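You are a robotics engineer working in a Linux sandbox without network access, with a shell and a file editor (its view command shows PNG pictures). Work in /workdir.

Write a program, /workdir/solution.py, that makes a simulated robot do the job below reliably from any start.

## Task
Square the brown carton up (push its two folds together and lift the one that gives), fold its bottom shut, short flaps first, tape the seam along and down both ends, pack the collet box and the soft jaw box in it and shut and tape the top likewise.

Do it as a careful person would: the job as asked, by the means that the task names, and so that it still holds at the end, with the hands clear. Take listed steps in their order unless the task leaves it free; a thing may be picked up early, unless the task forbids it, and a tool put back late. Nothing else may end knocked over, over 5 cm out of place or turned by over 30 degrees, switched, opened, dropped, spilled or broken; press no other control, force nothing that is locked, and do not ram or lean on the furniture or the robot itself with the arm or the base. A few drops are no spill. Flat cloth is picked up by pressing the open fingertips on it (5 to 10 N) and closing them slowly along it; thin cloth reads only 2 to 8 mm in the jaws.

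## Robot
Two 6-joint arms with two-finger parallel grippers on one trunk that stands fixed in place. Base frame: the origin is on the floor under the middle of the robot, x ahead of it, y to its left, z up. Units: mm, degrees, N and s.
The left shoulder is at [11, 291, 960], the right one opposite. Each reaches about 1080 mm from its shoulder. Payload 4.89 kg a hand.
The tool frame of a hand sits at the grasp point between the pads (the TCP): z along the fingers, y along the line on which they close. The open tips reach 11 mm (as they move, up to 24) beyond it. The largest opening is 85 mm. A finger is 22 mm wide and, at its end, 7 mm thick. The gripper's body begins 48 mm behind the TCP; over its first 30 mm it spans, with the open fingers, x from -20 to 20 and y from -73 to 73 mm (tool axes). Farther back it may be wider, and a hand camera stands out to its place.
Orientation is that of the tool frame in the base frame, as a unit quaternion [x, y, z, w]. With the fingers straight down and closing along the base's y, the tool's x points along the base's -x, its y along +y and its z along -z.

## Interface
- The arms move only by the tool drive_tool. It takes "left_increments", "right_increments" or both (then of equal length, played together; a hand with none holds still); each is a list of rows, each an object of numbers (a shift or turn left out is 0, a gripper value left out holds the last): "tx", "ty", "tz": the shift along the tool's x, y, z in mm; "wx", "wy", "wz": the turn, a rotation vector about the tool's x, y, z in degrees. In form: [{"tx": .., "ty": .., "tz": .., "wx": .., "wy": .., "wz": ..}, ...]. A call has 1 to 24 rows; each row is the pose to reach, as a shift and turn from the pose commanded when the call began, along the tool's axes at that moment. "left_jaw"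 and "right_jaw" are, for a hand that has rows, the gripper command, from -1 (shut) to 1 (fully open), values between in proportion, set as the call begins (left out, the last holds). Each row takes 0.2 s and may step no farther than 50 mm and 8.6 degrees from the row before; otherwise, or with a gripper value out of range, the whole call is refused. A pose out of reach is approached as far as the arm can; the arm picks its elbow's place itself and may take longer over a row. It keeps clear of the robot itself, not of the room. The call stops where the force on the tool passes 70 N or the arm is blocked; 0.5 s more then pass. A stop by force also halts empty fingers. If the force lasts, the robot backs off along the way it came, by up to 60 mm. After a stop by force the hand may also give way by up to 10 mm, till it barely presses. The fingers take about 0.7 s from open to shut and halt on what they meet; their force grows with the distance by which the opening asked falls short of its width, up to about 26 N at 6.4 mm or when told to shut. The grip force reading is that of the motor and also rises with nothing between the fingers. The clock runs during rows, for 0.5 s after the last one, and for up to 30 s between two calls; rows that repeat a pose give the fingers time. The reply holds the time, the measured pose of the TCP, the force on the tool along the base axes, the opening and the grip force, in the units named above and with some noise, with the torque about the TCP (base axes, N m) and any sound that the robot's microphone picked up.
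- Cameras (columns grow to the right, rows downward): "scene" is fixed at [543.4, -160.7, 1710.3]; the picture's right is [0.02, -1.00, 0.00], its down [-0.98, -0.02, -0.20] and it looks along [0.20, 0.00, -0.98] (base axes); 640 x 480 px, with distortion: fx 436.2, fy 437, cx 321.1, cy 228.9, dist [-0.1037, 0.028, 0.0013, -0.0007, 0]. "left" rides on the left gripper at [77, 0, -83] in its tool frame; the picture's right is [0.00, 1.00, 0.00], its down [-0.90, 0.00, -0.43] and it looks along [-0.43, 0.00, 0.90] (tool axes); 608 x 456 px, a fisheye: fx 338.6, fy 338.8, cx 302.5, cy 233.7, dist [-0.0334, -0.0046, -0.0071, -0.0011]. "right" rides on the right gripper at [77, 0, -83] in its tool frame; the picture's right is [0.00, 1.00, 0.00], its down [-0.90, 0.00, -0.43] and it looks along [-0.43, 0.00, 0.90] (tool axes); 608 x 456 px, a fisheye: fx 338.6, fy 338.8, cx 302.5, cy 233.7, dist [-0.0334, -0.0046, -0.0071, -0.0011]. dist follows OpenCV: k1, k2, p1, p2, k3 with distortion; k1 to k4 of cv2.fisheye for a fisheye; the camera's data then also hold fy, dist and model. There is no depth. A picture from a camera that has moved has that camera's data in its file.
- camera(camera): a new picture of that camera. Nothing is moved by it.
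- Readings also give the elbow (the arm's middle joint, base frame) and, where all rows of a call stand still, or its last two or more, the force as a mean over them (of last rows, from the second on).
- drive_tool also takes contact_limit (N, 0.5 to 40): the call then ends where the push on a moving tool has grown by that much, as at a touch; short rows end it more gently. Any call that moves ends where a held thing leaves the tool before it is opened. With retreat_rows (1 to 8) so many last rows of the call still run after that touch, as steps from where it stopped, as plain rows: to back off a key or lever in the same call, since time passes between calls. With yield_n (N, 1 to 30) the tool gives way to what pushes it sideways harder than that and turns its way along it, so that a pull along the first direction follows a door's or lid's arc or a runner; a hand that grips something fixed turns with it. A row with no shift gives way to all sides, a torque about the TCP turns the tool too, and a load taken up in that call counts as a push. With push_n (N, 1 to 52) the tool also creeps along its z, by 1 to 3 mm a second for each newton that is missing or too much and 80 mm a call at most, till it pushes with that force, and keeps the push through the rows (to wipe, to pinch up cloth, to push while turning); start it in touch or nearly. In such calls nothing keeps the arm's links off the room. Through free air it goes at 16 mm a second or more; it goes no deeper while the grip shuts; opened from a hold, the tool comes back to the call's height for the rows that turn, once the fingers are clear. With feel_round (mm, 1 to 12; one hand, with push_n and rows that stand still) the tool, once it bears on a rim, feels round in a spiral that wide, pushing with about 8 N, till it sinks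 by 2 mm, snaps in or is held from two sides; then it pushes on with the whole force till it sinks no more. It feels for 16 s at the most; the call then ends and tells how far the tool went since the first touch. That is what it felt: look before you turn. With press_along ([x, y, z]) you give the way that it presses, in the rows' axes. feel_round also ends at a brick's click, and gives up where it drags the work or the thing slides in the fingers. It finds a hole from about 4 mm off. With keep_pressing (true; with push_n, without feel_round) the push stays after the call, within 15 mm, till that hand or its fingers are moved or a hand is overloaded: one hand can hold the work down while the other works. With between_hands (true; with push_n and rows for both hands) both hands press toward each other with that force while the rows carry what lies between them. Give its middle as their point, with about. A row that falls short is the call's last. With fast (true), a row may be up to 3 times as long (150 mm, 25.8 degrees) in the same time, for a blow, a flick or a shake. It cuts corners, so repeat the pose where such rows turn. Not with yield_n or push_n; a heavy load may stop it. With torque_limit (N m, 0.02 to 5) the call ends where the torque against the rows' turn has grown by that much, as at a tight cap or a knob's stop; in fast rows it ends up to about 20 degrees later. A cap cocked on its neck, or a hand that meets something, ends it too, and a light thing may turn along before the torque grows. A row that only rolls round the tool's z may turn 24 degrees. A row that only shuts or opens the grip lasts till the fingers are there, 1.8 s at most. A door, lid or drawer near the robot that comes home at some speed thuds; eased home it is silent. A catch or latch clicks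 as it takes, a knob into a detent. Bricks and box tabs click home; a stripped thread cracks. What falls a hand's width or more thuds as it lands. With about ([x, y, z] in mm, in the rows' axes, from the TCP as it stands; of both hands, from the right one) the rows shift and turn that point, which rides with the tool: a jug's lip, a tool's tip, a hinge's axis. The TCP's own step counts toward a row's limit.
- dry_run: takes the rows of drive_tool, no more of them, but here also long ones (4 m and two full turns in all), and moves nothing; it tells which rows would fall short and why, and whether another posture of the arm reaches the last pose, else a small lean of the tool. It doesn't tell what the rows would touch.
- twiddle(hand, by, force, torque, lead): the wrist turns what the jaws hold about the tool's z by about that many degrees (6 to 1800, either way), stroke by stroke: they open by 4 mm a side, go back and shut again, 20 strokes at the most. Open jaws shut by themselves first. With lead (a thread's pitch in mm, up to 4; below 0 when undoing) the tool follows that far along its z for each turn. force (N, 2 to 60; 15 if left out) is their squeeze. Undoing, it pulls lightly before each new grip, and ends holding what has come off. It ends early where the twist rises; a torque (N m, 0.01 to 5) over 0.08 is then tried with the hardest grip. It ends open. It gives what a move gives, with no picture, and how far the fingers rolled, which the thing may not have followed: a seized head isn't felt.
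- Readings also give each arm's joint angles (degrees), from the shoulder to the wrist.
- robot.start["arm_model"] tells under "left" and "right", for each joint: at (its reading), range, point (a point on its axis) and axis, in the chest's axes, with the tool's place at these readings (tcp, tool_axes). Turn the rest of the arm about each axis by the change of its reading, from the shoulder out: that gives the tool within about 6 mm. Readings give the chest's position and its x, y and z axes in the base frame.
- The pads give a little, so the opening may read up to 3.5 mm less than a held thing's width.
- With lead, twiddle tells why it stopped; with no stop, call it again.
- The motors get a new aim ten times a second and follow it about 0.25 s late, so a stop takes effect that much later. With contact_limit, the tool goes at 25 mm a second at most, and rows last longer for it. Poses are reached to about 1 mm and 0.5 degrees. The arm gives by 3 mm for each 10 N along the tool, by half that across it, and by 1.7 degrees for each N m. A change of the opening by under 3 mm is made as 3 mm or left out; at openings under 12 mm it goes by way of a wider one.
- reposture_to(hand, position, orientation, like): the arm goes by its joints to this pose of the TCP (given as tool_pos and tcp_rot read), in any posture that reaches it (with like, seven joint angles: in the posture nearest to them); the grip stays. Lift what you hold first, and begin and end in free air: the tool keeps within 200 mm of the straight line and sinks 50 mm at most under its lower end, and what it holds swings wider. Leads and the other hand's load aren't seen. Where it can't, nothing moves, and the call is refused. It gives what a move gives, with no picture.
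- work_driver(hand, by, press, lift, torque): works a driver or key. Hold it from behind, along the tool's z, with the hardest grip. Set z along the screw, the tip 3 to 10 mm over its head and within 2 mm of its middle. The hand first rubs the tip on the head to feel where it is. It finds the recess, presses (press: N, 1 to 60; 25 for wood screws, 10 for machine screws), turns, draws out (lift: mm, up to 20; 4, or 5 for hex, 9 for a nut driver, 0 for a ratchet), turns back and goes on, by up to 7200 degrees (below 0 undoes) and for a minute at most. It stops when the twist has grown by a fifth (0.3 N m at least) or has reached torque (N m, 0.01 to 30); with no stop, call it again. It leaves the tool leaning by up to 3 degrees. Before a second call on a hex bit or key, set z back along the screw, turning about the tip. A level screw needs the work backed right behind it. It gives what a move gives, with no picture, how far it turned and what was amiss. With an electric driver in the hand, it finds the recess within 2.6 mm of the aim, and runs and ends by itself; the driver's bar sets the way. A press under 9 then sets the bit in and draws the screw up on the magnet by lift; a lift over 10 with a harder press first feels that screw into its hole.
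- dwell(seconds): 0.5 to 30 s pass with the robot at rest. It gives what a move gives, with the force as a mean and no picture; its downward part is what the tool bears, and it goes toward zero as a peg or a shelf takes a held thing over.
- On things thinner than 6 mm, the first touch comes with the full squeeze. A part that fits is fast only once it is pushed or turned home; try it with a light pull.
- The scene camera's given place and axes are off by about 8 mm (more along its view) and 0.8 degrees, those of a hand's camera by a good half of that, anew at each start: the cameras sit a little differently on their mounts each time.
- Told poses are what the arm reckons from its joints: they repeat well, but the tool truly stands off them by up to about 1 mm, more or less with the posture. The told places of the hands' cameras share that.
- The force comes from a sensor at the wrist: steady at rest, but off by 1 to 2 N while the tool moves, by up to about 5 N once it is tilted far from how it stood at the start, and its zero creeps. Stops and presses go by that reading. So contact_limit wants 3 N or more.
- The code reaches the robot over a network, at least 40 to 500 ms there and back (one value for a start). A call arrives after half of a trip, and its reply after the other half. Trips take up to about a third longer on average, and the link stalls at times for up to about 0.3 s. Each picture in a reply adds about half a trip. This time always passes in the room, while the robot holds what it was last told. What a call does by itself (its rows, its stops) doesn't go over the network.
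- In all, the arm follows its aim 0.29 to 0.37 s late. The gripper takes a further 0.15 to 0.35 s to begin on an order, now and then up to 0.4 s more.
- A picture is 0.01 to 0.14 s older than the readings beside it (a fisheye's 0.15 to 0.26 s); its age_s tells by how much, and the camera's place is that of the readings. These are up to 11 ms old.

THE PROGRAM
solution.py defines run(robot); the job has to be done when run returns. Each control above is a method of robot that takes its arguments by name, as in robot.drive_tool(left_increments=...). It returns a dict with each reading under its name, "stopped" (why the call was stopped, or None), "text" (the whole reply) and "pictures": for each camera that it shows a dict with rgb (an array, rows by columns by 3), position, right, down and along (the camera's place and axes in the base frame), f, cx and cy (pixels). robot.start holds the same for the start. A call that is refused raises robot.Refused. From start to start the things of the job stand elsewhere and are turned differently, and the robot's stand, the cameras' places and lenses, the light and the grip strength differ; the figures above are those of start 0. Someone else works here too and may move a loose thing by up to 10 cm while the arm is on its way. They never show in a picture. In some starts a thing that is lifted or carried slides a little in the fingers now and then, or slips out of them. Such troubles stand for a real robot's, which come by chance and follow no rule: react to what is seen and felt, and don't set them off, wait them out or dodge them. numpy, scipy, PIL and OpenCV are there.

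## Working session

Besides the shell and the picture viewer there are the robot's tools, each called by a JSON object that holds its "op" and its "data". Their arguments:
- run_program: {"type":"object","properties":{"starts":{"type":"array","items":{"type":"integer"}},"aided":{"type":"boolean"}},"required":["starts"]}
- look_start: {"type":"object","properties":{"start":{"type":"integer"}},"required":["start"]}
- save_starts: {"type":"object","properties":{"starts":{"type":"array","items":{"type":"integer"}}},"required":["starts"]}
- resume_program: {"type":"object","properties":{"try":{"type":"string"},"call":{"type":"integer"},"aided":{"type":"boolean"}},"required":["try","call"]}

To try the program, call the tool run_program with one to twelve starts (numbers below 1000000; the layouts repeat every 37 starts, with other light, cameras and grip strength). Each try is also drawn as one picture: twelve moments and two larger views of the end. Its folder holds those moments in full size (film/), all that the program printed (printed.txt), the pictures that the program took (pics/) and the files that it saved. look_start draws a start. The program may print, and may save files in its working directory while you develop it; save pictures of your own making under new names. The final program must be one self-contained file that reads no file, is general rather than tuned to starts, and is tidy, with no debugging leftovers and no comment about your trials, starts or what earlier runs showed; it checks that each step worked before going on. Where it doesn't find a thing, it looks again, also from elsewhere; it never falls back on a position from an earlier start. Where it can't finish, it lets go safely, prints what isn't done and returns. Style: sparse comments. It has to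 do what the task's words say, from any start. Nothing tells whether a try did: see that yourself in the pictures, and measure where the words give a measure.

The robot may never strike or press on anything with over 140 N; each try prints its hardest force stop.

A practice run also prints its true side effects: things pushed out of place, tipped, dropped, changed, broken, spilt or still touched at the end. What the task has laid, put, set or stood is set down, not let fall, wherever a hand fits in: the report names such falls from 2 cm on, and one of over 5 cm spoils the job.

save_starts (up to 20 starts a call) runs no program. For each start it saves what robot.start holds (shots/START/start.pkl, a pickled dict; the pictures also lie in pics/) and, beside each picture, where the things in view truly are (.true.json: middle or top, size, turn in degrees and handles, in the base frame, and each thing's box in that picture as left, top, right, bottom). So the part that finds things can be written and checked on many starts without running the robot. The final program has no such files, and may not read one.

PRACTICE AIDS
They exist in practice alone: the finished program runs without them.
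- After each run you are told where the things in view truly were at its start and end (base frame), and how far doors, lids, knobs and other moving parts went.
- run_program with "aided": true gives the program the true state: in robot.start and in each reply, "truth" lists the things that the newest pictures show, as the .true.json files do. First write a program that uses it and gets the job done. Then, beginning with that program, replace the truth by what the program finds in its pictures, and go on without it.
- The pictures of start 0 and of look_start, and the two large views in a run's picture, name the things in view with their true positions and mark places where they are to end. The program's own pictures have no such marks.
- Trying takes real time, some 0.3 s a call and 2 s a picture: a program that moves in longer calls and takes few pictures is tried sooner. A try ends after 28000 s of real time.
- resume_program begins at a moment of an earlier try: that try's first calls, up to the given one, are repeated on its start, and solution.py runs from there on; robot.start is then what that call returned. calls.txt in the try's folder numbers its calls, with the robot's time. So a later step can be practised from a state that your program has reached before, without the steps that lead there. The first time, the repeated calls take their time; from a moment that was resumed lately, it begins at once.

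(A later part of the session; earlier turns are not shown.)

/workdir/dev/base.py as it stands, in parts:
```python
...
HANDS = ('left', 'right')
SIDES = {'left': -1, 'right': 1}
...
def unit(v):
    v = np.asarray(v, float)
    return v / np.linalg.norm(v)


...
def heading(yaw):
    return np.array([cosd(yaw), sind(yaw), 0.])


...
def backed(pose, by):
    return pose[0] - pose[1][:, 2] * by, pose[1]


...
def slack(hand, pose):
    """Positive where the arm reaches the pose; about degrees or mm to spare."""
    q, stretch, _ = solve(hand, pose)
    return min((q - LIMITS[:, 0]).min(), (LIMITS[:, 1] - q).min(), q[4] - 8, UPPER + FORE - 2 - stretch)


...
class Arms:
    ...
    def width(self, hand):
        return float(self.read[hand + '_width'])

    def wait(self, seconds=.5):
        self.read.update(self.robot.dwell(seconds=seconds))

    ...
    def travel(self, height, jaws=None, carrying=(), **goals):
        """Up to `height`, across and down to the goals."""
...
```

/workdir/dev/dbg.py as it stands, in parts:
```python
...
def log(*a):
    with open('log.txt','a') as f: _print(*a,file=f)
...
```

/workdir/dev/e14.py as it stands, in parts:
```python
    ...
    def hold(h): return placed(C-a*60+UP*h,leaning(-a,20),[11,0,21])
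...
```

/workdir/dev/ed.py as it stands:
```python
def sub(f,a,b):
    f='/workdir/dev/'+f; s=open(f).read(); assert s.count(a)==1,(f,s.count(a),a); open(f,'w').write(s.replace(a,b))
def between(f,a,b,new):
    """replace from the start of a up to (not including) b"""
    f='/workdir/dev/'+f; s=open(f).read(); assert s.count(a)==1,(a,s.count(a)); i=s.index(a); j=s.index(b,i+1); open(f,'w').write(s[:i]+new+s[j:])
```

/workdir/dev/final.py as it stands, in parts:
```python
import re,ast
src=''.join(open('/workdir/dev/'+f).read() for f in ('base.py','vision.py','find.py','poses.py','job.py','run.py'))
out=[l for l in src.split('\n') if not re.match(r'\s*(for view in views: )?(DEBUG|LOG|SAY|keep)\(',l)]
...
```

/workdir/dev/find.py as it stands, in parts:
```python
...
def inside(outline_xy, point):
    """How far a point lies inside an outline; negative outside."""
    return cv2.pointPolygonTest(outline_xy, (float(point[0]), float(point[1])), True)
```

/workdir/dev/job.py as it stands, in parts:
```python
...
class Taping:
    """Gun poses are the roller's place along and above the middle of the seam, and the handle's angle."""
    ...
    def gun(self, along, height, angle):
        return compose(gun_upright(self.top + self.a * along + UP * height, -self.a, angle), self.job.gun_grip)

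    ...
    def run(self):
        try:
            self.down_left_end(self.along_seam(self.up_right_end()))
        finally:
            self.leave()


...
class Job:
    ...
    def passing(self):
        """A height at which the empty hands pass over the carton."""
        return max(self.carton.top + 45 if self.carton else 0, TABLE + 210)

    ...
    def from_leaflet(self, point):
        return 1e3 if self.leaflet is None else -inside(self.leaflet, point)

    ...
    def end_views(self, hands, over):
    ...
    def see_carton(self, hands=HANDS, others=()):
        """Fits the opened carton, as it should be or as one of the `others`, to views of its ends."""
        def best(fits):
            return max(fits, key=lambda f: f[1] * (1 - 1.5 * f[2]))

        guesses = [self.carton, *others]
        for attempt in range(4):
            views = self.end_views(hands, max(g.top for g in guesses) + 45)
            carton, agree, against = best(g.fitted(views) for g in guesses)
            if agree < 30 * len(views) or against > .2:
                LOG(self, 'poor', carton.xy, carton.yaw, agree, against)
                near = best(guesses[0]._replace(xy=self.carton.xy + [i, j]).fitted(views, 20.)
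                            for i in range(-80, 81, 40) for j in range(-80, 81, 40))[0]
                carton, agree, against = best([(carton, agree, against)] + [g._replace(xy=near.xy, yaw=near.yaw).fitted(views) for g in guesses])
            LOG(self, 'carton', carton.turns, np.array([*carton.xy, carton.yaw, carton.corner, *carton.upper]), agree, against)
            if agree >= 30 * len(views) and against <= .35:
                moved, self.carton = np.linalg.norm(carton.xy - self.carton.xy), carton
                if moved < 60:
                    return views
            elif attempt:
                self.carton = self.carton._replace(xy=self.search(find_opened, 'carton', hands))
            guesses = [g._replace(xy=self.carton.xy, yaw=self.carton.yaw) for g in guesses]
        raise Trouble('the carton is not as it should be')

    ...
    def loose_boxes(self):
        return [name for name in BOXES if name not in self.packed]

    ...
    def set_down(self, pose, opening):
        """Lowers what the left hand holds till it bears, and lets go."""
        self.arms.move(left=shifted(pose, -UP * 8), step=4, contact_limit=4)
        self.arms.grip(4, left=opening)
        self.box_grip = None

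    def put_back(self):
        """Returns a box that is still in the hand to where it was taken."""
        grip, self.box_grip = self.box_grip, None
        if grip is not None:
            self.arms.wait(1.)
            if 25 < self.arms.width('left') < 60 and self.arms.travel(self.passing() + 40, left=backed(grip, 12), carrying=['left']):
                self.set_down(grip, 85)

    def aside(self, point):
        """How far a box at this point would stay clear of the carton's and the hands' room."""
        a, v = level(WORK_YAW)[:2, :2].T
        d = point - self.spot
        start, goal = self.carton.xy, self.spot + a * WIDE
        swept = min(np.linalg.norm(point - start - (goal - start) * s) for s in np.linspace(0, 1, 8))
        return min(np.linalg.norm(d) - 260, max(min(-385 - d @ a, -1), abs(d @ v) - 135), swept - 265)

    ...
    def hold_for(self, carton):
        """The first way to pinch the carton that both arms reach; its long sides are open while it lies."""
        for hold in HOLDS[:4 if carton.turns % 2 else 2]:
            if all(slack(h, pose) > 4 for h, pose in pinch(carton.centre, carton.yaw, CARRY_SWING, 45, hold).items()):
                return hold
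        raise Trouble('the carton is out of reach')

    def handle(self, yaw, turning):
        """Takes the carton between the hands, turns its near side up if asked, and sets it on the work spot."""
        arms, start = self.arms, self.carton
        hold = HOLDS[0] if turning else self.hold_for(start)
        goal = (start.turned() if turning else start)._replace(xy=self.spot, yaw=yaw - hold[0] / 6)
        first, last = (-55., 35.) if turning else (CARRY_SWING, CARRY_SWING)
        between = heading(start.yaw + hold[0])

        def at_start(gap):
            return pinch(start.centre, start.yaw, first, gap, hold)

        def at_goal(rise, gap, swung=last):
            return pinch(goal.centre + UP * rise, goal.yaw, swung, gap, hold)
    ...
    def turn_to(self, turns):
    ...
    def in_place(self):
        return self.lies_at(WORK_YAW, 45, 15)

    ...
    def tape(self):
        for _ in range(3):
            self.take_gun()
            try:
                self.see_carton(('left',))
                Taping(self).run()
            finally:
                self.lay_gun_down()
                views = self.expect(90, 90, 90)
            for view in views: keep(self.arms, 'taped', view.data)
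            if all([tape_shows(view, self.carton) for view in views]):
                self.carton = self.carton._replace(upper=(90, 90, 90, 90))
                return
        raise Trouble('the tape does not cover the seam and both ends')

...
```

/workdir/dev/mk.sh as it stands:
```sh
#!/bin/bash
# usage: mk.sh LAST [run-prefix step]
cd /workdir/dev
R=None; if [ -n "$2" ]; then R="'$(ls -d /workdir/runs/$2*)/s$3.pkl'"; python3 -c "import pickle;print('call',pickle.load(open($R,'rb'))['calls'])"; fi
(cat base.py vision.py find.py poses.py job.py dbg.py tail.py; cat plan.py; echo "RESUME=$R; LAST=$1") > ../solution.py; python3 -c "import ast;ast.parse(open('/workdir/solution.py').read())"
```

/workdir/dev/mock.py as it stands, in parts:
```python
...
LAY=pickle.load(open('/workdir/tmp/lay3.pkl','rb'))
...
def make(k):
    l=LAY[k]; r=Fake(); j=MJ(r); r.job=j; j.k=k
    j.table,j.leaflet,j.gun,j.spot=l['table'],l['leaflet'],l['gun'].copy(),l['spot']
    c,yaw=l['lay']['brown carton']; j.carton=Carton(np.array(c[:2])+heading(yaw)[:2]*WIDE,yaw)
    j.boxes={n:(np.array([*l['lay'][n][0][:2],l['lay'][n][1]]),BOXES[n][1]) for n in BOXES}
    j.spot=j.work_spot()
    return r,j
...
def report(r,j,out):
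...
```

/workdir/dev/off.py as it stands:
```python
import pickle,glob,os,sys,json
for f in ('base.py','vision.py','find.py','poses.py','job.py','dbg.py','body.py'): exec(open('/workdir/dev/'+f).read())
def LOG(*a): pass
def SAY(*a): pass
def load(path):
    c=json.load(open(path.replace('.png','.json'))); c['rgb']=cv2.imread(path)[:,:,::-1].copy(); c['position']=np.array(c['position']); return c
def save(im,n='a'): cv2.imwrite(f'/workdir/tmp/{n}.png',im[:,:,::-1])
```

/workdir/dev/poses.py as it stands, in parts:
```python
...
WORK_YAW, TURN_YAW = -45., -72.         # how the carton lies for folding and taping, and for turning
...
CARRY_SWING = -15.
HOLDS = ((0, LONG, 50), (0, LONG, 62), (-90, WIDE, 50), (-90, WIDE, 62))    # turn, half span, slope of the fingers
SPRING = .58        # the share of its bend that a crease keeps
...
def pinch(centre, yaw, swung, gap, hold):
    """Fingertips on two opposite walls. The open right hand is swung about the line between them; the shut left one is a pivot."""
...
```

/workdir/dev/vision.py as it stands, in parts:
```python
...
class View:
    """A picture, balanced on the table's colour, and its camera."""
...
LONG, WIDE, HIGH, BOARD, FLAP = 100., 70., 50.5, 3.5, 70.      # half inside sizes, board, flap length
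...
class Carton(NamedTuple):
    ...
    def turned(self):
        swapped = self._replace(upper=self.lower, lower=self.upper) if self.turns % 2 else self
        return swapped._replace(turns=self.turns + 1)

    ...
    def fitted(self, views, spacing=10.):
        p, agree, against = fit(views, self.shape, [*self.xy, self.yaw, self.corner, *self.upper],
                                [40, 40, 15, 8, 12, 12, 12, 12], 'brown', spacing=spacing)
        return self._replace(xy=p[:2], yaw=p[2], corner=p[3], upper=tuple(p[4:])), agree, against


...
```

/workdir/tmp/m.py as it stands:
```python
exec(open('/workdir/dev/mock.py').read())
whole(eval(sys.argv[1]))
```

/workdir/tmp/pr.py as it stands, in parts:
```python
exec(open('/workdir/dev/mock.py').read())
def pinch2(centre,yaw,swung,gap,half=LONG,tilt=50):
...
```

```bash
cd /workdir/dev; cat > /tmp/e2.py <<'E'
exec(open('/workdir/dev/ed.py').read())
sub('job.py','''        goal = (start.turned() if turning else start)._replace(xy=self.spot, yaw=yaw - hold[0] / 6)''','''        goal = (start.turned() if turning else start)._replace(xy=self.spot, yaw=WORK_YAW + 15 if hold[0] else yaw)''')
between('job.py','''        if grip is not None:
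            self.arms.wait(1.)''','    def aside(','''        if grip is None:
            return
        self.arms.wait(1.)
        if 25 < self.arms.width('left') < 60:
            if self.arms.travel(self.passing() + 40, left=backed(grip, 25), carrying=['left']):
                self.set_down(grip, 85)

''')
sub('job.py','''                self.see_carton(('left',))
                Taping(self).run()''','''                self.see_carton(('left',))
                if self.in_place():
                    Taping(self).run()''')
sub('job.py','''                near = best(guesses[0]._replace(xy=self.carton.xy + [i, j]).fitted(views, 20.)
                            for i in range(-80, 81, 40) for j in range(-80, 81, 40))[0]''','''                near = best(self.carton._replace(xy=self.carton.xy + [i, j], yaw=self.carton.yaw + spin).fitted(views, 20.)
                            for i, j, spin in product(range(-90, 91, 45), range(-90, 91, 45), (0, -30, 30)))[0]''')
E
python3 /tmp/e2.py; cd ..; cat > tmp/sc.py <<'E'
exec(open('/workdir/dev/off.py').read())
import time
def LOG(j,*a): print(*a)
class R:
    start={**{h+'_tool_pos':[0,0,0] for h in HANDS},**{h+'_tcp_rot':[0,0,0,1] for h in HANDS}}
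def test(run,step,pics,tries):
    st=pickle.load(open(f'/workdir/runs/{run}/s{step}.pkl','rb')); c=Carton(*st['carton'])
    views=[View(os.path.basename(p)[:-4].split('_')[1],load(p),st['mounts']) for k in pics for p in glob.glob(f'/workdir/runs/{run}/pics/{int(k):03d}_*.png')]
    for d in tries:
        j=Job(R()); j.carton=c._replace(xy=c.xy+d[:2],yaw=c.yaw+d[2]); j.end_views=lambda *a: views; j.search=lambda *a: c.xy+[-70,-70]
        t=time.time()
        try: j.see_carton()
        except Trouble as e: print(e)
        print('->',d,j.carton.xy,j.carton.yaw,round(time.time()-t,1))
test('051_start233',6,(231,232),[(0,0,-37),(60,70,35),(-70,60,-40),(-90,-40,20),(20,-100,45)])
E
python3 tmp/sc.py
```

```text
poor [695.2 -39.4] -63.61518151797763 29 0.8294117647010035
carton 1 [694.3 -39.4 -37.2  89.7  90.6  90.   86.7  90. ] 110 0.026548672566136737
-> (0, 0, -37) [694.3 -39.4] -37.17717971711666 12.0
poor [708.2 -34.1] 43.57695719065672 14 0.9034482758558383
carton 1 [694.3 -39.4 -37.2  89.7  90.6  90.   86.7  90. ] 110 0.026548672566136737
carton 1 [694.3 -39.4 -37.2  89.7  90.6  90.   86.7  90. ] 110 0.026548672566136737
-> (60, 70, 35) [694.3 -39.4] -37.17614618906934 8.2
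poor [629.3  26.2] -92.59839110133026 32 0.8181818181771695
carton 1 [694.3 -39.4 -37.2  89.7  90.6  90.   86.7  90. ] 110 0.026548672566136737
carton 1 [694.3 -39.4 -37.2  89.7  90.7  90.   86.7  90. ] 109 0.02678571428547513
-> (-70, 60, -40) [694.3 -39.4] -37.17536709010895 8.2
poor [668.2 -66.5] 23.48395001791062 7 0.9513888888822821
carton 1 [694.3 -39.4 -37.2  89.7  90.6  90.   86.7  90. ] 110 0.026548672566136737
carton 1 [694.3 -39.4 -37.2  89.7  90.7  90.   86.7  90. ] 109 0.02678571428547513
-> (-90, -40, 20) [694.3 -39.4] -37.17554471959417 6.9
poor [696.7 -67.3] -13.724816108199507 29 0.837988826810961
carton 1 [694.3 -39.4 -37.2  89.7  90.7  90.   86.7  90. ] 109 0.02678571428547513
carton 1 [694.3 -39.4 -37.2  89.7  90.6  90.   86.7  90. ] 110 0.026548672566136737
-> (20, -100, 45) [694.3 -39.4] -37.17648167233878 8.3
```

```bash
cd /workdir; cat > tmp/pr2.py <<'E'
exec(open('/workdir/dev/mock.py').read())
rng=np.random.default_rng(1); out={}; n=0; bad=0; used={}
Arms.force=lambda s,h: np.array([SIDES[h]*20.,0,0])*0+SIDES[h]*unit((s.aim['right'][0]-s.aim['left'][0])*[1,1,0])*20
for k in list(LAY):
  for rep in range(4):
    r,j=make(k); j.boxes={}
    xy=j.spot+heading(rng.uniform(0,360))[:2]*rng.uniform(50,110); yaw=-45+rng.uniform(-40,40)
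    if inside(j.table,xy)<100 or j.from_leaflet(xy)<150: continue
    j.carton=Carton(xy,yaw,int(rng.choice([1,3])),90.); n+=1
    try:
        hold=j.hold_for(j.carton); used[hold]=used.get(hold,0)+1
        j.end_views(HANDS,j.carton.top+45); j.turn_to(j.carton.turns)
    except Trouble as e: bad+=1; print(k,e,xy,yaw)
    o={}; report(r,j,o)
    for t,d in o.items():
        for kk,x in d.items():
            if x[0]<{'sL':0,'sR':0,'gap':30,'leaf':5,'wall':10}.get(kk,-99): print(k,np.round(xy-j.spot),round(yaw),hold,t,kk,x)
print(n,bad,used)
E
python3 tmp/pr2.py 2>&1 | tail -50
```

```text
20 [103. -28.] -21 (-90, 70.0, 50) turn_to/handle leaf (1, 20, 33)
22 [90. 59.] -25 (-90, 70.0, 50) turn_to/handle leaf (-21, 22, 33)
24 [99. 43.] -33 (-90, 70.0, 50) turn_to/handle leaf (-44, 24, 33)
27 [69. 70.] -18 (-90, 70.0, 50) turn_to/handle leaf (-65, 27, 33)
112 0 {(0, 100.0, 50): 80, (0, 100.0, 62): 14, (-90, 70.0, 50): 18}
```

```bash
cd /workdir/dev; python3 - <<'E'
exec(open('/workdir/dev/ed.py').read())
sub('poses.py','(-90, WIDE, 50), (-90, WIDE, 62))','(-90, WIDE, 62))')
sub('job.py','HOLDS[:4 if carton.turns % 2 else 2]','HOLDS if carton.turns % 2 else HOLDS[:2]')
sub('job.py','pinch(carton.centre, carton.yaw, CARRY_SWING, 45, hold)','pinch(carton.centre, carton.yaw, CARRY_SWING, 40, hold)')
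E
cd ..; python3 tmp/pr2.py 2>&1 | tail -20; python3 tmp/m.py "(0,5,32)"; cat dev/mkx.sh dev/x7.py
```

```text
22 [90. 59.] -25 (-90, 70.0, 62) turn_to/handle leaf (-1, 22, 33)
24 [99. 43.] -33 (-90, 70.0, 62) turn_to/handle leaf (-17, 24, 33)
27 [69. 70.] -18 (-90, 70.0, 62) turn_to/handle leaf (-39, 27, 33)
112 0 {(0, 100.0, 50): 80, (0, 100.0, 62): 15, (-90, 70.0, 62): 17}
355 870
square/lift_fold {'z': (2, 0, 33)}
fold_bottom/shut/bend_flaps {'gap': (4, 0, (34, 34))}
tape/up_right_end {'gap': (33, 0, (31, 35))}
tape/along_seam {'gap': (13, 0, (34, 35)), 'gun': (22, 0, (3, 34))}
tape/lay_gun_down {'z': (-10, 32, 80)}
turn_over/turn_to/handle {'box': (20, 5, 33)}
pack/splay/bend_flaps {'gap': (31, 32, (36, 36))}
pack/splay/expect/check_carton/see_carton/end_views {'gap': (39, 32, (36, 36))}
fold_top/shut/bend_flaps {'gap': (4, 0, (34, 34))}
fold_top/shut/tuck {'gap': (36, 32, (37, 35))}
#!/bin/bash
# usage: mkx.sh xfile LAST run step
cd /workdir/dev; ./mk.sh $2 $3 $4; cat $1 >> ../solution.py

def cycles(self):
    arms=self.arms
    while COUNT:
        COUNT.pop(); self.go_home('left'); self.take_gun()
        T=Taping(self); way=[T.gun(*p) for p in [(-148,-45,56),(-148,45,56),(0,45,75),(220,45,READY_ANGLE)]]
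        if arms.move(right=way[::-1],step=45,twist=8,carrying=['right']): arms.move(right=way,step=45,twist=8,carrying=['right'])
        log('CYCLE',len(COUNT),arms.width('right'),T.roller())
        self.lay_gun_down()
    self.return_gun()
Job.turn_over=Job.finish=cycles
def DEBUG(arms,reply,_D=DEBUG):
    _D(arms,reply)
    if reply['stopped'] and 'left the tool' in reply['stopped']: log('   at',arms.pose('right')[0],arms.pose('right')[1][:,2])
COUNT=[0]*14
```

```bash
cd /workdir/dev; cat > x8.py <<'E'

_check=Job.check_carton
def check_carton(self,others=()):
    global WORK_YAW
    if not hasattr(self,'_rng'): self._rng=np.random.default_rng(int(self.spot[0]*7+self.spot[1]*3+self.gun[0])); self._n=0; self._at=set(self._rng.choice(9,2,replace=False))
    self._n+=1
    if self._n-1 in self._at:
        self.see_carton(others=others)
        belief,spot,rng=self.carton,self.spot,self._rng
        for _ in range(200):
            xy=spot+heading(rng.uniform(0,360))[:2]*rng.uniform(60,105); yaw=-45+rng.uniform(-25,40)
            g=belief._replace(xy=xy,yaw=yaw)
            if inside(self.table,xy)<110 or self.from_leaflet(xy)<200 or any(np.linalg.norm(self.boxes[n][0][:2]-xy)<230 for n in self.loose_boxes()) or np.linalg.norm(self.gun[:2]-xy)<330: continue
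            holds=[hd for hd in HOLDS if all(slack(h,p)>4 for c in (belief,g) for h,p in pinch(c.centre,c.yaw,CARRY_SWING,45,hd).items())]
            if holds and (holds[0]!=HOLDS[0] or rng.random()<.15): break
        else: holds=None
        if holds:
            log('DISPLACE',self._n-1,xy-spot,round(yaw),holds[0])
            self.spot=xy; WORK_YAW=yaw-15; self.hold_for=lambda c:holds[0]; self.see_carton=lambda **k: None
            try: self.handle(yaw,False)
            finally:
                self.spot=spot; WORK_YAW=-45.; del self.hold_for, self.see_carton; self.carton=belief
    return _check(self,others)
Job.check_carton=check_carton
E
./mkx.sh x8.py 11
```

```text
(no output)
```

{"op": "run_program", "data": {"starts": [234,235,236,250,252,253,254,255,256,257,97,227], "aided": true}}

```text
start 234: the program ran to its end; ended at 673 s after 220 calls; force stops 0; side effects: none; picture: runs/052_start234/film.png
truly, at the start (base frame, mm): brown carton middle [788.0, -60.0, 742.0], turned -45.0 degrees; collet box middle [650.0, 105.0, 758.0], turned -54.0 degrees; brown carton inside top [757.0, -92.0, 813.0], turned -45.0 degrees; soft jaw box middle [706.0, 231.0, 760.0], turned -72.0 degrees; brown carton left bottom flap middle [709.0, -97.0, 748.0], turned to 0.0 degrees (shut 90.0, open 0.0); brown carton front bottom flap middle [727.0, -121.0, 742.0], turned to 0.0 degrees (shut 90.0, open 0.0); brown carton left top flap middle [825.0, 19.0, 748.0], turned to 0.0 degrees (shut 90.0, open 0.0); brown carton left wall middle [767.0, -39.0, 748.0], turned to 2.0 degrees (shut 90.0, open 0.0); brown carton back bottom flap middle [826.0, -220.0, 751.0], turned to 0.0 degrees (shut 90.0, open 0.0)
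truly, at the end (base frame, mm): brown carton middle [680.0, -11.0, 886.0], turned -65.0 degrees; collet box middle [581.0, 289.0, 758.0], turned 45.0 degrees; soft jaw box middle [728.0, 266.0, 760.0], turned -135.0 degrees
truly, parts that move: brown carton left bottom flap turns from 90 (shut) to 0 (open) degrees: 0 at the start, 0 to 151.7 on the way, 89.9 at the end; brown carton front bottom flap turns from 90 (shut) to 0 (open) degrees: 0 at the start, -1.2 to 9.2 on the way, 1.5 at the end; brown carton left top flap turns from 90 (shut) to 0 (open) degrees: 0 at the start, -0.2 to 0 on the way, -0.2 at the end; brown carton left wall turns from 90 (shut) to 0 (open) degrees: 2 at the start, 2 to 135 on the way, 87.2 at the end; brown carton back bottom flap turns from 90 (shut) to 0 (open) degrees: 0 at the start, -2.2 to 0 on the way, -1.8 at the end; brown carton front top flap turns from 90 (shut) to 0 (open) degrees: 0 at the start, 0 to 14.5 on the way, 2.9 at the end; brown carton back wall turns from 90 (shut) to 0 (open) degrees: 178 at the start, 45 to 178 on the way, 92.8 at the end; brown carton back top flap turns from 90 (shut) to 0 (open) degrees: 0 at the start, -0.3 to 3.2 on the way, 2.4 at the end
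TROUBLE 313.5 a hand met something on its way down
TROUBLE 493.9 the carton is not as it should be
TROUBLE 665.5 the carton is not as it should be
GAVE UP in fold_bottom the carton is not as it should be

start 235: the program ran to its end; ended at 2094 s after 724 calls; force stops 0; side effects: none; picture: runs/052_start235/film.png
truly, at the start (base frame, mm): brown carton middle [691.0, -124.0, 742.0], turned 39.0 degrees; collet box middle [744.0, 165.0, 758.0], turned -31.0 degrees; brown carton inside top [719.0, -159.0, 813.0], turned 39.0 degrees; soft jaw box middle [643.0, 61.0, 760.0], turned 19.0 degrees; brown carton left bottom flap middle [720.0, -207.0, 748.0], turned to 0.0 degrees (shut 90.0, open 0.0); brown carton front bottom flap middle [745.0, -191.0, 742.0], turned to 0.0 degrees (shut 90.0, open 0.0); brown carton left wall middle [668.0, -143.0, 748.0], turned to 2.0 degrees (shut 90.0, open 0.0); brown carton back bottom flap middle [854.0, -103.0, 751.0], turned to 0.0 degrees (shut 90.0, open 0.0); brown carton left top flap middle [616.0, -79.0, 748.0], turned to 0.0 degrees (shut 90.0, open 0.0); brown carton front top flap middle [637.0, -57.0, 742.0], turned to 0.0 degrees (shut 90.0, open 0.0); brown carton back wall middle [800.0, -36.0, 751.0], turned to 178.0 degrees (shut 90.0, open 0.0); red tape gun middle [1071.0, -372.0, 769.0], turned 72.0 degrees
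truly, at the end (base frame, mm): brown carton middle [744.0, 9.0, 792.0], turned -46.0 degrees
truly, parts that move: brown carton left bottom flap turns from 90 (shut) to 0 (open) degrees: 0 at the start, 0 to 146.1 on the way, 89.7 at the end; brown carton front bottom flap turns from 90 (shut) to 0 (open) degrees: 0 at the start, 0 to 90.4 on the way, 90 at the end; brown carton left wall turns from 90 (shut) to 0 (open) degrees: 2 at the start, 2 to 135 on the way, 88 at the end; brown carton back bottom flap turns from 90 (shut) to 0 (open) degrees: 0 at the start, 0 to 90.4 on the way, 90 at the end; brown carton left top flap turns from 90 (shut) to 0 (open) degrees: 0 at the start, 0 to 125.5 on the way, 89.9 at the end; brown carton front top flap turns from 90 (shut) to 0 (open) degrees: 0 at the start, -41.8 to 90.3 on the way, 90.2 at the end; brown carton back wall turns from 90 (shut) to 0 (open) degrees: 178 at the start, 45 to 178 on the way, 92 at the end; brown carton back top flap turns from 90 (shut) to 0 (open) degrees: 0 at the start, -49.4 to 90.3 on the way, 90 at the end
TROUBLE 869.6 a hand met something on its way down
TROUBLE 1827.2 the tape gun slipped out
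all done

start 236: the program ran to its end; ended at 854 s after 333 calls; force stops 0; side effects: none; picture: runs/052_start236/film.png
truly, at the start (base frame, mm): brown carton middle [660.0, -93.0, 742.0], turned -53.0 degrees; collet box middle [747.0, 137.0, 758.0], turned -161.0 degrees; brown carton inside top [624.0, -119.0, 813.0], turned -53.0 degrees; soft jaw box middle [617.0, 224.0, 760.0], turned 106.0 degrees; brown carton back bottom flap middle [674.0, -257.0, 751.0], turned to 0.0 degrees (shut 90.0, open 0.0); brown carton back wall middle [744.0, -205.0, 751.0], turned to 178.0 degrees (shut 90.0, open 0.0); brown carton front bottom flap middle [591.0, -144.0, 742.0], turned to 0.0 degrees (shut 90.0, open 0.0); brown carton left bottom flap middle [576.0, -118.0, 748.0], turned to 0.0 degrees (shut 90.0, open 0.0); brown carton left wall middle [642.0, -69.0, 748.0], turned to 2.0 degrees (shut 90.0, open 0.0); brown carton back top flap middle [813.0, -154.0, 751.0], turned to 0.0 degrees (shut 90.0, open 0.0); brown carton left top flap middle [709.0, -20.0, 748.0], turned to 0.0 degrees (shut 90.0, open 0.0); brown carton front top flap middle [730.0, -41.0, 742.0], turned to 0.0 degrees (shut 90.0, open 0.0)
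truly, at the end (base frame, mm): brown carton middle [720.0, -53.0, 891.0], turned -63.0 degrees; collet box middle [726.0, 326.0, 758.0], turned -135.0 degrees; soft jaw box middle [631.0, 233.0, 760.0], turned -135.0 degrees
truly, parts that move: brown carton back bottom flap turns from 90 (shut) to 0 (open) degrees: 0 at the start, 0 to 90.3 on the way, 89.9 at the end; brown carton back wall turns from 90 (shut) to 0 (open) degrees: 178 at the start, 45 to 178 on the way, 91.6 at the end; brown carton front bottom flap turns from 90 (shut) to 0 (open) degrees: 0 at the start, 0 to 90.3 on the way, 90.1 at the end; brown carton left bottom flap turns from 90 (shut) to 0 (open) degrees: 0 at the start, 0 to 150.3 on the way, 89.8 at the end; brown carton left wall turns from 90 (shut) to 0 (open) degrees: 2 at the start, 2 to 135 on the way, 88.4 at the end; brown carton back top flap turns from 90 (shut) to 0 (open) degrees: 0 at the start, -42.8 to 0.6 on the way, -18 at the end; brown carton left top flap turns from 90 (shut) to 0 (open) degrees: 0 at the start, 0 to 1.4 on the way, 1.2 at the end; brown carton front top flap turns from 90 (shut) to 0 (open) degrees: 0 at the start, -49.2 to 1.9 on the way, -26.1 at the end
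TROUBLE 613.0 the hands do not bear on the carton
TROUBLE 741.1 the carton is not as it should be
TROUBLE 847.6 the carton is not as it should be
GAVE UP in pack the carton is not as it should be

start 250: the program ran to its end; ended at 719 s after 236 calls; force stops 0; side effects: none; picture: runs/052_start250/film.png
truly, at the start (base frame, mm): brown carton middle [703.0, -188.0, 742.0], turned -40.0 degrees; collet box middle [546.0, -26.0, 758.0], turned 159.0 degrees; brown carton inside top [675.0, -222.0, 813.0], turned -40.0 degrees; soft jaw box middle [533.0, 109.0, 760.0], turned 46.0 degrees; brown carton left bottom flap middle [628.0, -232.0, 748.0], turned to 0.0 degrees (shut 90.0, open 0.0); brown carton front bottom flap middle [648.0, -254.0, 742.0], turned to 0.0 degrees (shut 90.0, open 0.0); brown carton left wall middle [680.0, -169.0, 748.0], turned to 2.0 degrees (shut 90.0, open 0.0); brown carton back bottom flap middle [756.0, -344.0, 751.0], turned to 0.0 degrees (shut 90.0, open 0.0); brown carton back wall middle [811.0, -277.0, 751.0], turned to 178.0 degrees (shut 90.0, open 0.0); brown carton left top flap middle [733.0, -105.0, 748.0], turned to 0.0 degrees (shut 90.0, open 0.0); brown carton front top flap middle [758.0, -121.0, 742.0], turned to 0.0 degrees (shut 90.0, open 0.0); brown carton back top flap middle [866.0, -210.0, 751.0], turned to 0.0 degrees (shut 90.0, open 0.0)
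truly, at the end (base frame, mm): brown carton middle [774.0, -105.0, 887.0], turned -14.0 degrees; collet box middle [417.0, 19.0, 758.0], turned -135.0 degrees; soft jaw box middle [629.0, 231.0, 760.0], turned -135.0 degrees
truly, parts that move: brown carton left bottom flap turns from 90 (shut) to 0 (open) degrees: 0 at the start, 0 to 154 on the way, 91.2 at the end; brown carton front bottom flap turns from 90 (shut) to 0 (open) degrees: 0 at the start, -1.1 to 9.2 on the way, 0 at the end; brown carton left wall turns from 90 (shut) to 0 (open) degrees: 2 at the start, 2 to 135 on the way, 89.8 at the end; brown carton back bottom flap turns from 90 (shut) to 0 (open) degrees: 0 at the start, -3 to 0 on the way, -3 at the end; brown carton back wall turns from 90 (shut) to 0 (open) degrees: 178 at the start, 45 to 178 on the way, 90.2 at the end; brown carton left top flap turns from 90 (shut) to 0 (open) degrees: 0 at the start, -0.3 to 0 on the way, -0.3 at the end; brown carton front top flap turns from 90 (shut) to 0 (open) degrees: 0 at the start, 0 to 114.2 on the way, 65.7 at the end; brown carton back top flap turns from 90 (shut) to 0 (open) degrees: 0 at the start, -0.4 to 5 on the way, 1.4 at the end
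TROUBLE 464.0 the carton is not as it should be
TROUBLE 591.8 the carton is not as it should be
TROUBLE 712.4 the carton is not as it should be
GAVE UP in fold_bottom the carton is not as it should be

start 252: the program ran to its end; ended at 1135 s after 491 calls; force stops 0; side effects: none; picture: runs/052_start252/film.png
truly, at the start (base frame, mm): brown carton middle [668.0, -169.0, 742.0], turned -33.0 degrees; collet box middle [520.0, 4.0, 758.0], turned -23.0 degrees; brown carton inside top [644.0, -207.0, 813.0], turned -33.0 degrees; soft jaw box middle [650.0, 87.0, 760.0], turned -120.0 degrees; brown carton back bottom flap middle [740.0, -318.0, 751.0], turned to 0.0 degrees (shut 90.0, open 0.0); brown carton front bottom flap middle [622.0, -242.0, 742.0], turned to 0.0 degrees (shut 90.0, open 0.0); brown carton left bottom flap middle [598.0, -223.0, 748.0], turned to 0.0 degrees (shut 90.0, open 0.0); brown carton back wall middle [786.0, -245.0, 751.0], turned to 178.0 degrees (shut 90.0, open 0.0); brown carton left top flap middle [687.0, -84.0, 748.0], turned to 0.0 degrees (shut 90.0, open 0.0); brown carton left wall middle [643.0, -153.0, 748.0], turned to 2.0 degrees (shut 90.0, open 0.0); brown carton front top flap middle [715.0, -97.0, 742.0], turned to 0.0 degrees (shut 90.0, open 0.0); brown carton back top flap middle [833.0, -172.0, 751.0], turned to 0.0 degrees (shut 90.0, open 0.0); leaflet middle [965.0, 145.0, 873.0], turned -38.0 degrees
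truly, at the end (base frame, mm): brown carton middle [722.0, -14.0, 792.0], turned -46.0 degrees
truly, parts that move: brown carton back bottom flap turns from 90 (shut) to 0 (open) degrees: 0 at the start, 0 to 90.4 on the way, 90 at the end; brown carton front bottom flap turns from 90 (shut) to 0 (open) degrees: 0 at the start, 0 to 90.3 on the way, 90 at the end; brown carton left bottom flap turns from 90 (shut) to 0 (open) degrees: 0 at the start, 0 to 148.1 on the way, 89.7 at the end; brown carton back wall turns from 90 (shut) to 0 (open) degrees: 178 at the start, 45 to 178 on the way, 92.5 at the end; brown carton left top flap turns from 90 (shut) to 0 (open) degrees: 0 at the start, 0 to 117.2 on the way, 89.9 at the end; brown carton left wall turns from 90 (shut) to 0 (open) degrees: 2 at the start, 2 to 135 on the way, 87.5 at the end; brown carton front top flap turns from 90 (shut) to 0 (open) degrees: 0 at the start, -42.2 to 90.3 on the way, 90.3 at the end; brown carton back top flap turns from 90 (shut) to 0 (open) degrees: 0 at the start, -48.7 to 90.3 on the way, 90.1 at the end
all done

start 253: the program ran to its end; ended at 1286 s after 508 calls; force stops 0; side effects: none; picture: runs/052_start253/film.png
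truly, at the start (base frame, mm): brown carton middle [765.0, -285.0, 742.0], turned -26.0 degrees; collet box middle [636.0, -112.0, 758.0], turned 119.0 degrees; brown carton inside top [745.0, -325.0, 813.0], turned -26.0 degrees; soft jaw box middle [667.0, 36.0, 760.0], turned 138.0 degrees; brown carton left bottom flap middle [701.0, -345.0, 748.0], turned to 0.0 degrees (shut 90.0, open 0.0); brown carton front bottom flap middle [727.0, -362.0, 742.0], turned to 0.0 degrees (shut 90.0, open 0.0); brown carton back bottom flap middle [852.0, -424.0, 751.0], turned to 0.0 degrees (shut 90.0, open 0.0); brown carton left wall middle [738.0, -271.0, 748.0], turned to 2.0 degrees (shut 90.0, open 0.0); brown carton back wall middle [890.0, -347.0, 751.0], turned to 178.0 degrees (shut 90.0, open 0.0); brown carton left top flap middle [774.0, -198.0, 748.0], turned to 0.0 degrees (shut 90.0, open 0.0); brown carton front top flap middle [803.0, -207.0, 742.0], turned to 0.0 degrees (shut 90.0, open 0.0)
truly, at the end (base frame, mm): brown carton middle [685.0, -2.0, 792.0], turned -45.0 degrees
truly, parts that move: brown carton left bottom flap turns from 90 (shut) to 0 (open) degrees: 0 at the start, 0 to 156.8 on the way, 89.7 at the end; brown carton front bottom flap turns from 90 (shut) to 0 (open) degrees: 0 at the start, 0 to 90.4 on the way, 90 at the end; brown carton back bottom flap turns from 90 (shut) to 0 (open) degrees: 0 at the start, 0 to 90.4 on the way, 90 at the end; brown carton left wall turns from 90 (shut) to 0 (open) degrees: 2 at the start, 2 to 135 on the way, 88.1 at the end; brown carton back wall turns from 90 (shut) to 0 (open) degrees: 178 at the start, 45 to 178 on the way, 91.9 at the end; brown carton left top flap turns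 from 90 (shut) to 0 (open) degrees: 0 at the start, 0 to 118.7 on the way, 89.9 at the end; brown carton front top flap turns from 90 (shut) to 0 (open) degrees: 0 at the start, -43.4 to 90.3 on the way, 90.2 at the end; brown carton back top flap turns from 90 (shut) to 0 (open) degrees: 0 at the start, -48.7 to 90.3 on the way, 90.1 at the end
all done

start 254: the program ran to its end; ended at 1651 s after 672 calls; force stops 0; side effects: none; picture: runs/052_start254/film.png
truly, at the start (base frame, mm): brown carton middle [755.0, -193.0, 742.0], turned -33.0 degrees; collet box middle [674.0, 10.0, 758.0], turned -143.0 degrees; brown carton inside top [731.0, -231.0, 813.0], turned -33.0 degrees; soft jaw box middle [730.0, 138.0, 760.0], turned 114.0 degrees; brown carton left bottom flap middle [685.0, -246.0, 748.0], turned to 0.0 degrees (shut 90.0, open 0.0); brown carton front bottom flap middle [708.0, -266.0, 742.0], turned to 0.0 degrees (shut 90.0, open 0.0); brown carton back bottom flap middle [826.0, -342.0, 751.0], turned to 0.0 degrees (shut 90.0, open 0.0); brown carton left wall middle [729.0, -177.0, 748.0], turned to 2.0 degrees (shut 90.0, open 0.0); brown carton back wall middle [872.0, -269.0, 751.0], turned to 178.0 degrees (shut 90.0, open 0.0); brown carton left top flap middle [774.0, -108.0, 748.0], turned to 0.0 degrees (shut 90.0, open 0.0); brown carton front top flap middle [801.0, -121.0, 742.0], turned to 0.0 degrees (shut 90.0, open 0.0); brown carton back top flap middle [919.0, -196.0, 751.0], turned to 0.0 degrees (shut 90.0, open 0.0)
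truly, at the end (base frame, mm): brown carton middle [752.0, -6.0, 792.0], turned -45.0 degrees
truly, parts that move: brown carton left bottom flap turns from 90 (shut) to 0 (open) degrees: 0 at the start, 0 to 151.4 on the way, 89.7 at the end; brown carton front bottom flap turns from 90 (shut) to 0 (open) degrees: 0 at the start, 0 to 90.4 on the way, 90 at the end; brown carton back bottom flap turns from 90 (shut) to 0 (open) degrees: 0 at the start, 0 to 90.4 on the way, 90 at the end; brown carton left wall turns from 90 (shut) to 0 (open) degrees: 2 at the start, 2 to 135 on the way, 90.3 at the end; brown carton back wall turns from 90 (shut) to 0 (open) degrees: 178 at the start, 45 to 178 on the way, 89.7 at the end; brown carton left top flap turns from 90 (shut) to 0 (open) degrees: 0 at the start, 0 to 131.4 on the way, 89.9 at the end; brown carton front top flap turns from 90 (shut) to 0 (open) degrees: 0 at the start, -51.3 to 90.3 on the way, 90.3 at the end; brown carton back top flap turns from 90 (shut) to 0 (open) degrees: 0 at the start, -53.1 to 90.3 on the way, 90.1 at the end
TROUBLE 827.4 a hand met something on its way down
all done

start 255: the program ran to its end; ended at 1228 s after 521 calls; force stops 0; side effects: none; picture: runs/052_start255/film.png
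truly, at the start (base frame, mm): brown carton middle [793.0, -106.0, 742.0], turned -73.0 degrees; collet box middle [553.0, -34.0, 758.0], turned 121.0 degrees; brown carton inside top [751.0, -119.0, 813.0], turned -73.0 degrees; soft jaw box middle [672.0, 106.0, 760.0], turned -85.0 degrees; brown carton back bottom flap middle [752.0, -265.0, 751.0], turned to 0.0 degrees (shut 90.0, open 0.0); brown carton back wall middle [834.0, -240.0, 751.0], turned to 178.0 degrees (shut 90.0, open 0.0); brown carton front bottom flap middle [711.0, -132.0, 742.0], turned to 0.0 degrees (shut 90.0, open 0.0); brown carton left bottom flap middle [706.0, -102.0, 748.0], turned to 0.0 degrees (shut 90.0, open 0.0); brown carton back top flap middle [917.0, -215.0, 751.0], turned to 0.0 degrees (shut 90.0, open 0.0); brown carton left wall middle [785.0, -77.0, 748.0], turned to 2.0 degrees (shut 90.0, open 0.0); leaflet middle [1019.0, 94.0, 873.0], turned -39.0 degrees; brown carton left top flap middle [863.0, -53.0, 748.0], turned to 0.0 degrees (shut 90.0, open 0.0); brown carton front top flap middle [876.0, -81.0, 742.0], turned to 0.0 degrees (shut 90.0, open 0.0)
truly, at the end (base frame, mm): brown carton middle [720.0, -16.0, 792.0], turned -45.0 degrees
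truly, parts that move: brown carton back bottom flap turns from 90 (shut) to 0 (open) degrees: 0 at the start, 0 to 90.4 on the way, 90 at the end; brown carton back wall turns from 90 (shut) to 0 (open) degrees: 178 at the start, 45 to 178 on the way, 91 at the end; brown carton front bottom flap turns from 90 (shut) to 0 (open) degrees: 0 at the start, 0 to 90.3 on the way, 90 at the end; brown carton left bottom flap turns from 90 (shut) to 0 (open) degrees: 0 at the start, 0 to 142.9 on the way, 89.7 at the end; brown carton back top flap turns from 90 (shut) to 0 (open) degrees: 0 at the start, -40.3 to 90.3 on the way, 90 at the end; brown carton left wall turns from 90 (shut) to 0 (open) degrees: 2 at the start, 2 to 135 on the way, 89 at the end; brown carton left top flap turns from 90 (shut) to 0 (open) degrees: 0 at the start, 0 to 116.3 on the way, 89.9 at the end; brown carton front top flap turns from 90 (shut) to 0 (open) degrees: 0 at the start, -49.8 to 90.3 on the way, 90.3 at the end
all done

start 256: the program ran to its end; ended at 705 s after 249 calls; force stops 0; side effects: none; picture: runs/052_start256/film.png
truly, at the start (base frame, mm): brown carton middle [835.0, -121.0, 742.0], turned -57.0 degrees; collet box middle [620.0, -30.0, 758.0], turned 3.0 degrees; brown carton inside top [797.0, -145.0, 813.0], turned -57.0 degrees; soft jaw box middle [716.0, 56.0, 760.0], turned 103.0 degrees; brown carton left bottom flap middle [749.0, -140.0, 748.0], turned to 0.0 degrees (shut 90.0, open 0.0); brown carton front bottom flap middle [762.0, -167.0, 742.0], turned to 0.0 degrees (shut 90.0, open 0.0); brown carton back bottom flap middle [837.0, -285.0, 751.0], turned to 0.0 degrees (shut 90.0, open 0.0)
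truly, at the end (base frame, mm): brown carton middle [718.0, -153.0, 886.0], turned -17.0 degrees; collet box middle [716.0, 336.0, 758.0], turned -135.0 degrees; soft jaw box middle [651.0, 230.0, 760.0], turned -135.0 degrees; brown carton left top flap middle [598.0, -204.0, 814.0], turned to -0.4 degrees (shut 90.0, open 0.0); brown carton front top flap middle [699.0, -217.0, 854.0], turned to 63.9 degrees (shut 90.0, open 0.0)
truly, parts that move: brown carton left bottom flap turns from 90 (shut) to 0 (open) degrees: 0 at the start, 0 to 149.4 on the way, 88.2 at the end; brown carton front bottom flap turns from 90 (shut) to 0 (open) degrees: 0 at the start, -1 to 8.5 on the way, -0.5 at the end; brown carton back bottom flap turns from 90 (shut) to 0 (open) degrees: 0 at the start, 0 to 2 on the way, 1.5 at the end; brown carton left wall turns from 90 (shut) to 0 (open) degrees: 2 at the start, 2 to 135 on the way, 88.1 at the end; brown carton left top flap turns from 90 (shut) to 0 (open) degrees: 0 at the start, -0.4 to 0 on the way, -0.4 at the end; brown carton front top flap turns from 90 (shut) to 0 (open) degrees: 0 at the start, 0 to 112.4 on the way, 63.9 at the end; brown carton back wall turns from 90 (shut) to 0 (open) degrees: 178 at the start, 45 to 178 on the way, 91.9 at the end; brown carton back top flap turns from 90 (shut) to 0 (open) degrees: 0 at the start, -5 to 4.9 on the way, -0.6 at the end
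TROUBLE 469.0 the carton is not as it should be
TROUBLE 586.0 the carton is not as it should be
TROUBLE 699.1 the carton is not as it should be
GAVE UP in fold_bottom the carton is not as it should be

start 257: the program ran to its end; ended at 1277 s after 499 calls; force stops 0; side effects: none; picture: runs/052_start257/film.png
truly, at the start (base frame, mm): brown carton middle [753.0, -95.0, 742.0], turned -45.0 degrees; collet box middle [518.0, 109.0, 758.0], turned -49.0 degrees; brown carton inside top [722.0, -127.0, 813.0], turned -45.0 degrees; soft jaw box middle [581.0, -29.0, 760.0], turned -29.0 degrees; brown carton left top flap middle [790.0, -16.0, 748.0], turned to 0.0 degrees (shut 90.0, open 0.0); brown carton left wall middle [732.0, -74.0, 748.0], turned to 2.0 degrees (shut 90.0, open 0.0); brown carton back bottom flap middle [791.0, -255.0, 751.0], turned to 0.0 degrees (shut 90.0, open 0.0); brown carton front top flap middle [814.0, -34.0, 742.0], turned to 0.0 degrees (shut 90.0, open 0.0); brown carton left bottom flap middle [673.0, -132.0, 748.0], turned to 0.0 degrees (shut 90.0, open 0.0); brown carton front bottom flap middle [692.0, -157.0, 742.0], turned to 0.0 degrees (shut 90.0, open 0.0); brown carton back wall middle [852.0, -194.0, 751.0], turned to 178.0 degrees (shut 90.0, open 0.0)
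truly, at the end (base frame, mm): brown carton middle [740.0, 5.0, 792.0], turned -46.0 degrees
truly, parts that move: brown carton left top flap turns from 90 (shut) to 0 (open) degrees: 0 at the start, 0 to 115.6 on the way, 89.9 at the end; brown carton left wall turns from 90 (shut) to 0 (open) degrees: 2 at the start, 2 to 135 on the way, 88.6 at the end; brown carton back bottom flap turns from 90 (shut) to 0 (open) degrees: 0 at the start, 0 to 90.4 on the way, 89.9 at the end; brown carton front top flap turns from 90 (shut) to 0 (open) degrees: 0 at the start, -46.9 to 90.3 on the way, 90.2 at the end; brown carton left bottom flap turns from 90 (shut) to 0 (open) degrees: 0 at the start, 0 to 153.2 on the way, 89.7 at the end; brown carton front bottom flap turns from 90 (shut) to 0 (open) degrees: 0 at the start, 0 to 90.4 on the way, 90 at the end; brown carton back wall turns from 90 (shut) to 0 (open) degrees: 178 at the start, 45 to 178 on the way, 91.4 at the end; brown carton back top flap turns from 90 (shut) to 0 (open) degrees: 0 at the start, -44.1 to 90.3 on the way, 90.1 at the end
all done

start 97: the program ran to its end; ended at 1117 s after 490 calls; force stops 0; side effects: none; picture: runs/052_start97/film.png
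truly, at the start (base frame, mm): brown carton middle [691.0, -64.0, 742.0], turned -49.0 degrees; collet box middle [563.0, 67.0, 758.0], turned 111.0 degrees; brown carton inside top [658.0, -93.0, 813.0], turned -49.0 degrees; soft jaw box middle [600.0, 187.0, 760.0], turned 109.0 degrees; brown carton back bottom flap middle [719.0, -226.0, 751.0], turned to 0.0 degrees (shut 90.0, open 0.0); brown carton front bottom flap middle [627.0, -120.0, 742.0], turned to 0.0 degrees (shut 90.0, open 0.0); brown carton back wall middle [784.0, -169.0, 751.0], turned to 178.0 degrees (shut 90.0, open 0.0); brown carton left bottom flap middle [610.0, -95.0, 748.0], turned to 0.0 degrees (shut 90.0, open 0.0); brown carton left wall middle [672.0, -41.0, 748.0], turned to 2.0 degrees (shut 90.0, open 0.0); brown carton back top flap middle [849.0, -112.0, 751.0], turned to 0.0 degrees (shut 90.0, open 0.0); brown carton front top flap middle [756.0, -7.0, 742.0], turned to 0.0 degrees (shut 90.0, open 0.0); brown carton left top flap middle [734.0, 13.0, 748.0], turned to 0.0 degrees (shut 90.0, open 0.0)
truly, at the end (base frame, mm): brown carton middle [726.0, -34.0, 792.0], turned -46.0 degrees
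truly, parts that move: brown carton back bottom flap turns from 90 (shut) to 0 (open) degrees: 0 at the start, 0 to 90.4 on the way, 90 at the end; brown carton front bottom flap turns from 90 (shut) to 0 (open) degrees: 0 at the start, 0 to 90.4 on the way, 90 at the end; brown carton back wall turns from 90 (shut) to 0 (open) degrees: 178 at the start, 45 to 178 on the way, 92.2 at the end; brown carton left bottom flap turns from 90 (shut) to 0 (open) degrees: 0 at the start, 0 to 147 on the way, 89.7 at the end; brown carton left wall turns from 90 (shut) to 0 (open) degrees: 2 at the start, 2 to 135 on the way, 87.8 at the end; brown carton back top flap turns from 90 (shut) to 0 (open) degrees: 0 at the start, -49.3 to 90.3 on the way, 90.2 at the end; brown carton front top flap turns from 90 (shut) to 0 (open) degrees: 0 at the start, -42.5 to 90.3 on the way, 90.3 at the end; brown carton left top flap turns from 90 (shut) to 0 (open) degrees: 0 at the start, 0 to 117.1 on the way, 89.9 at the end
all done

start 227: the program ran to its end; ended at 1087 s after 409 calls; force stops 0; side effects: none; picture: runs/052_start227/film.png
truly, at the start (base frame, mm): brown carton middle [702.0, -193.0, 742.0], turned -31.0 degrees; collet box middle [549.0, 81.0, 758.0], turned -102.0 degrees; brown carton inside top [678.0, -231.0, 813.0], turned -31.0 degrees; soft jaw box middle [719.0, 53.0, 760.0], turned -139.0 degrees; brown carton left bottom flap middle [633.0, -247.0, 748.0], turned to 0.0 degrees (shut 90.0, open 0.0); brown carton front bottom flap middle [657.0, -267.0, 742.0], turned to 0.0 degrees (shut 90.0, open 0.0); brown carton left wall middle [676.0, -177.0, 748.0], turned to 2.0 degrees (shut 90.0, open 0.0); brown carton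 back bottom flap middle [776.0, -339.0, 751.0], turned to 0.0 degrees (shut 90.0, open 0.0); brown carton left top flap middle [719.0, -107.0, 748.0], turned to 0.0 degrees (shut 90.0, open 0.0); brown carton back wall middle [821.0, -266.0, 751.0], turned to 178.0 degrees (shut 90.0, open 0.0); brown carton front top flap middle [747.0, -119.0, 742.0], turned to 0.0 degrees (shut 90.0, open 0.0); brown carton back top flap middle [866.0, -192.0, 751.0], turned to 0.0 degrees (shut 90.0, open 0.0); leaflet middle [994.0, 138.0, 873.0], turned -47.0 degrees
truly, at the end (base frame, mm): brown carton middle [755.0, -38.0, 792.0], turned -82.0 degrees; collet box middle [685.0, -7.0, 765.0], turned -172.0 degrees; brown carton inside top [684.0, -48.0, 748.0], turned -82.0 degrees; soft jaw box middle [695.0, -86.0, 767.0], turned -172.0 degrees
truly, parts that move: brown carton left bottom flap turns from 90 (shut) to 0 (open) degrees: 0 at the start, 0 to 149.9 on the way, 89.7 at the end; brown carton front bottom flap turns from 90 (shut) to 0 (open) degrees: 0 at the start, 0 to 90.4 on the way, 90 at the end; brown carton left wall turns from 90 (shut) to 0 (open) degrees: 2 at the start, 2 to 135 on the way, 88.1 at the end; brown carton back bottom flap turns from 90 (shut) to 0 (open) degrees: 0 at the start, 0 to 90.4 on the way, 90 at the end; brown carton left top flap turns from 90 (shut) to 0 (open) degrees: 0 at the start, 0 to 117.6 on the way, 69.6 at the end; brown carton back wall turns from 90 (shut) to 0 (open) degrees: 178 at the start, 45 to 178 on the way, 91.9 at the end; brown carton front top flap turns from 90 (shut) to 0 (open) degrees: 0 at the start, -115.1 to 0.9 on the way, -63.8 at the end; brown carton back top flap turns from 90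 (shut) to 0 (open) degrees: 0 at the start, -98.9 to 1.4 on the way, -53.3 at the end
TROUBLE 1010.4 a hand met something on its way down
TROUBLE 1051.4 a move was stopped
TROUBLE 1076.7 a move was stopped
GAVE UP in fold_top a move was stopped
```

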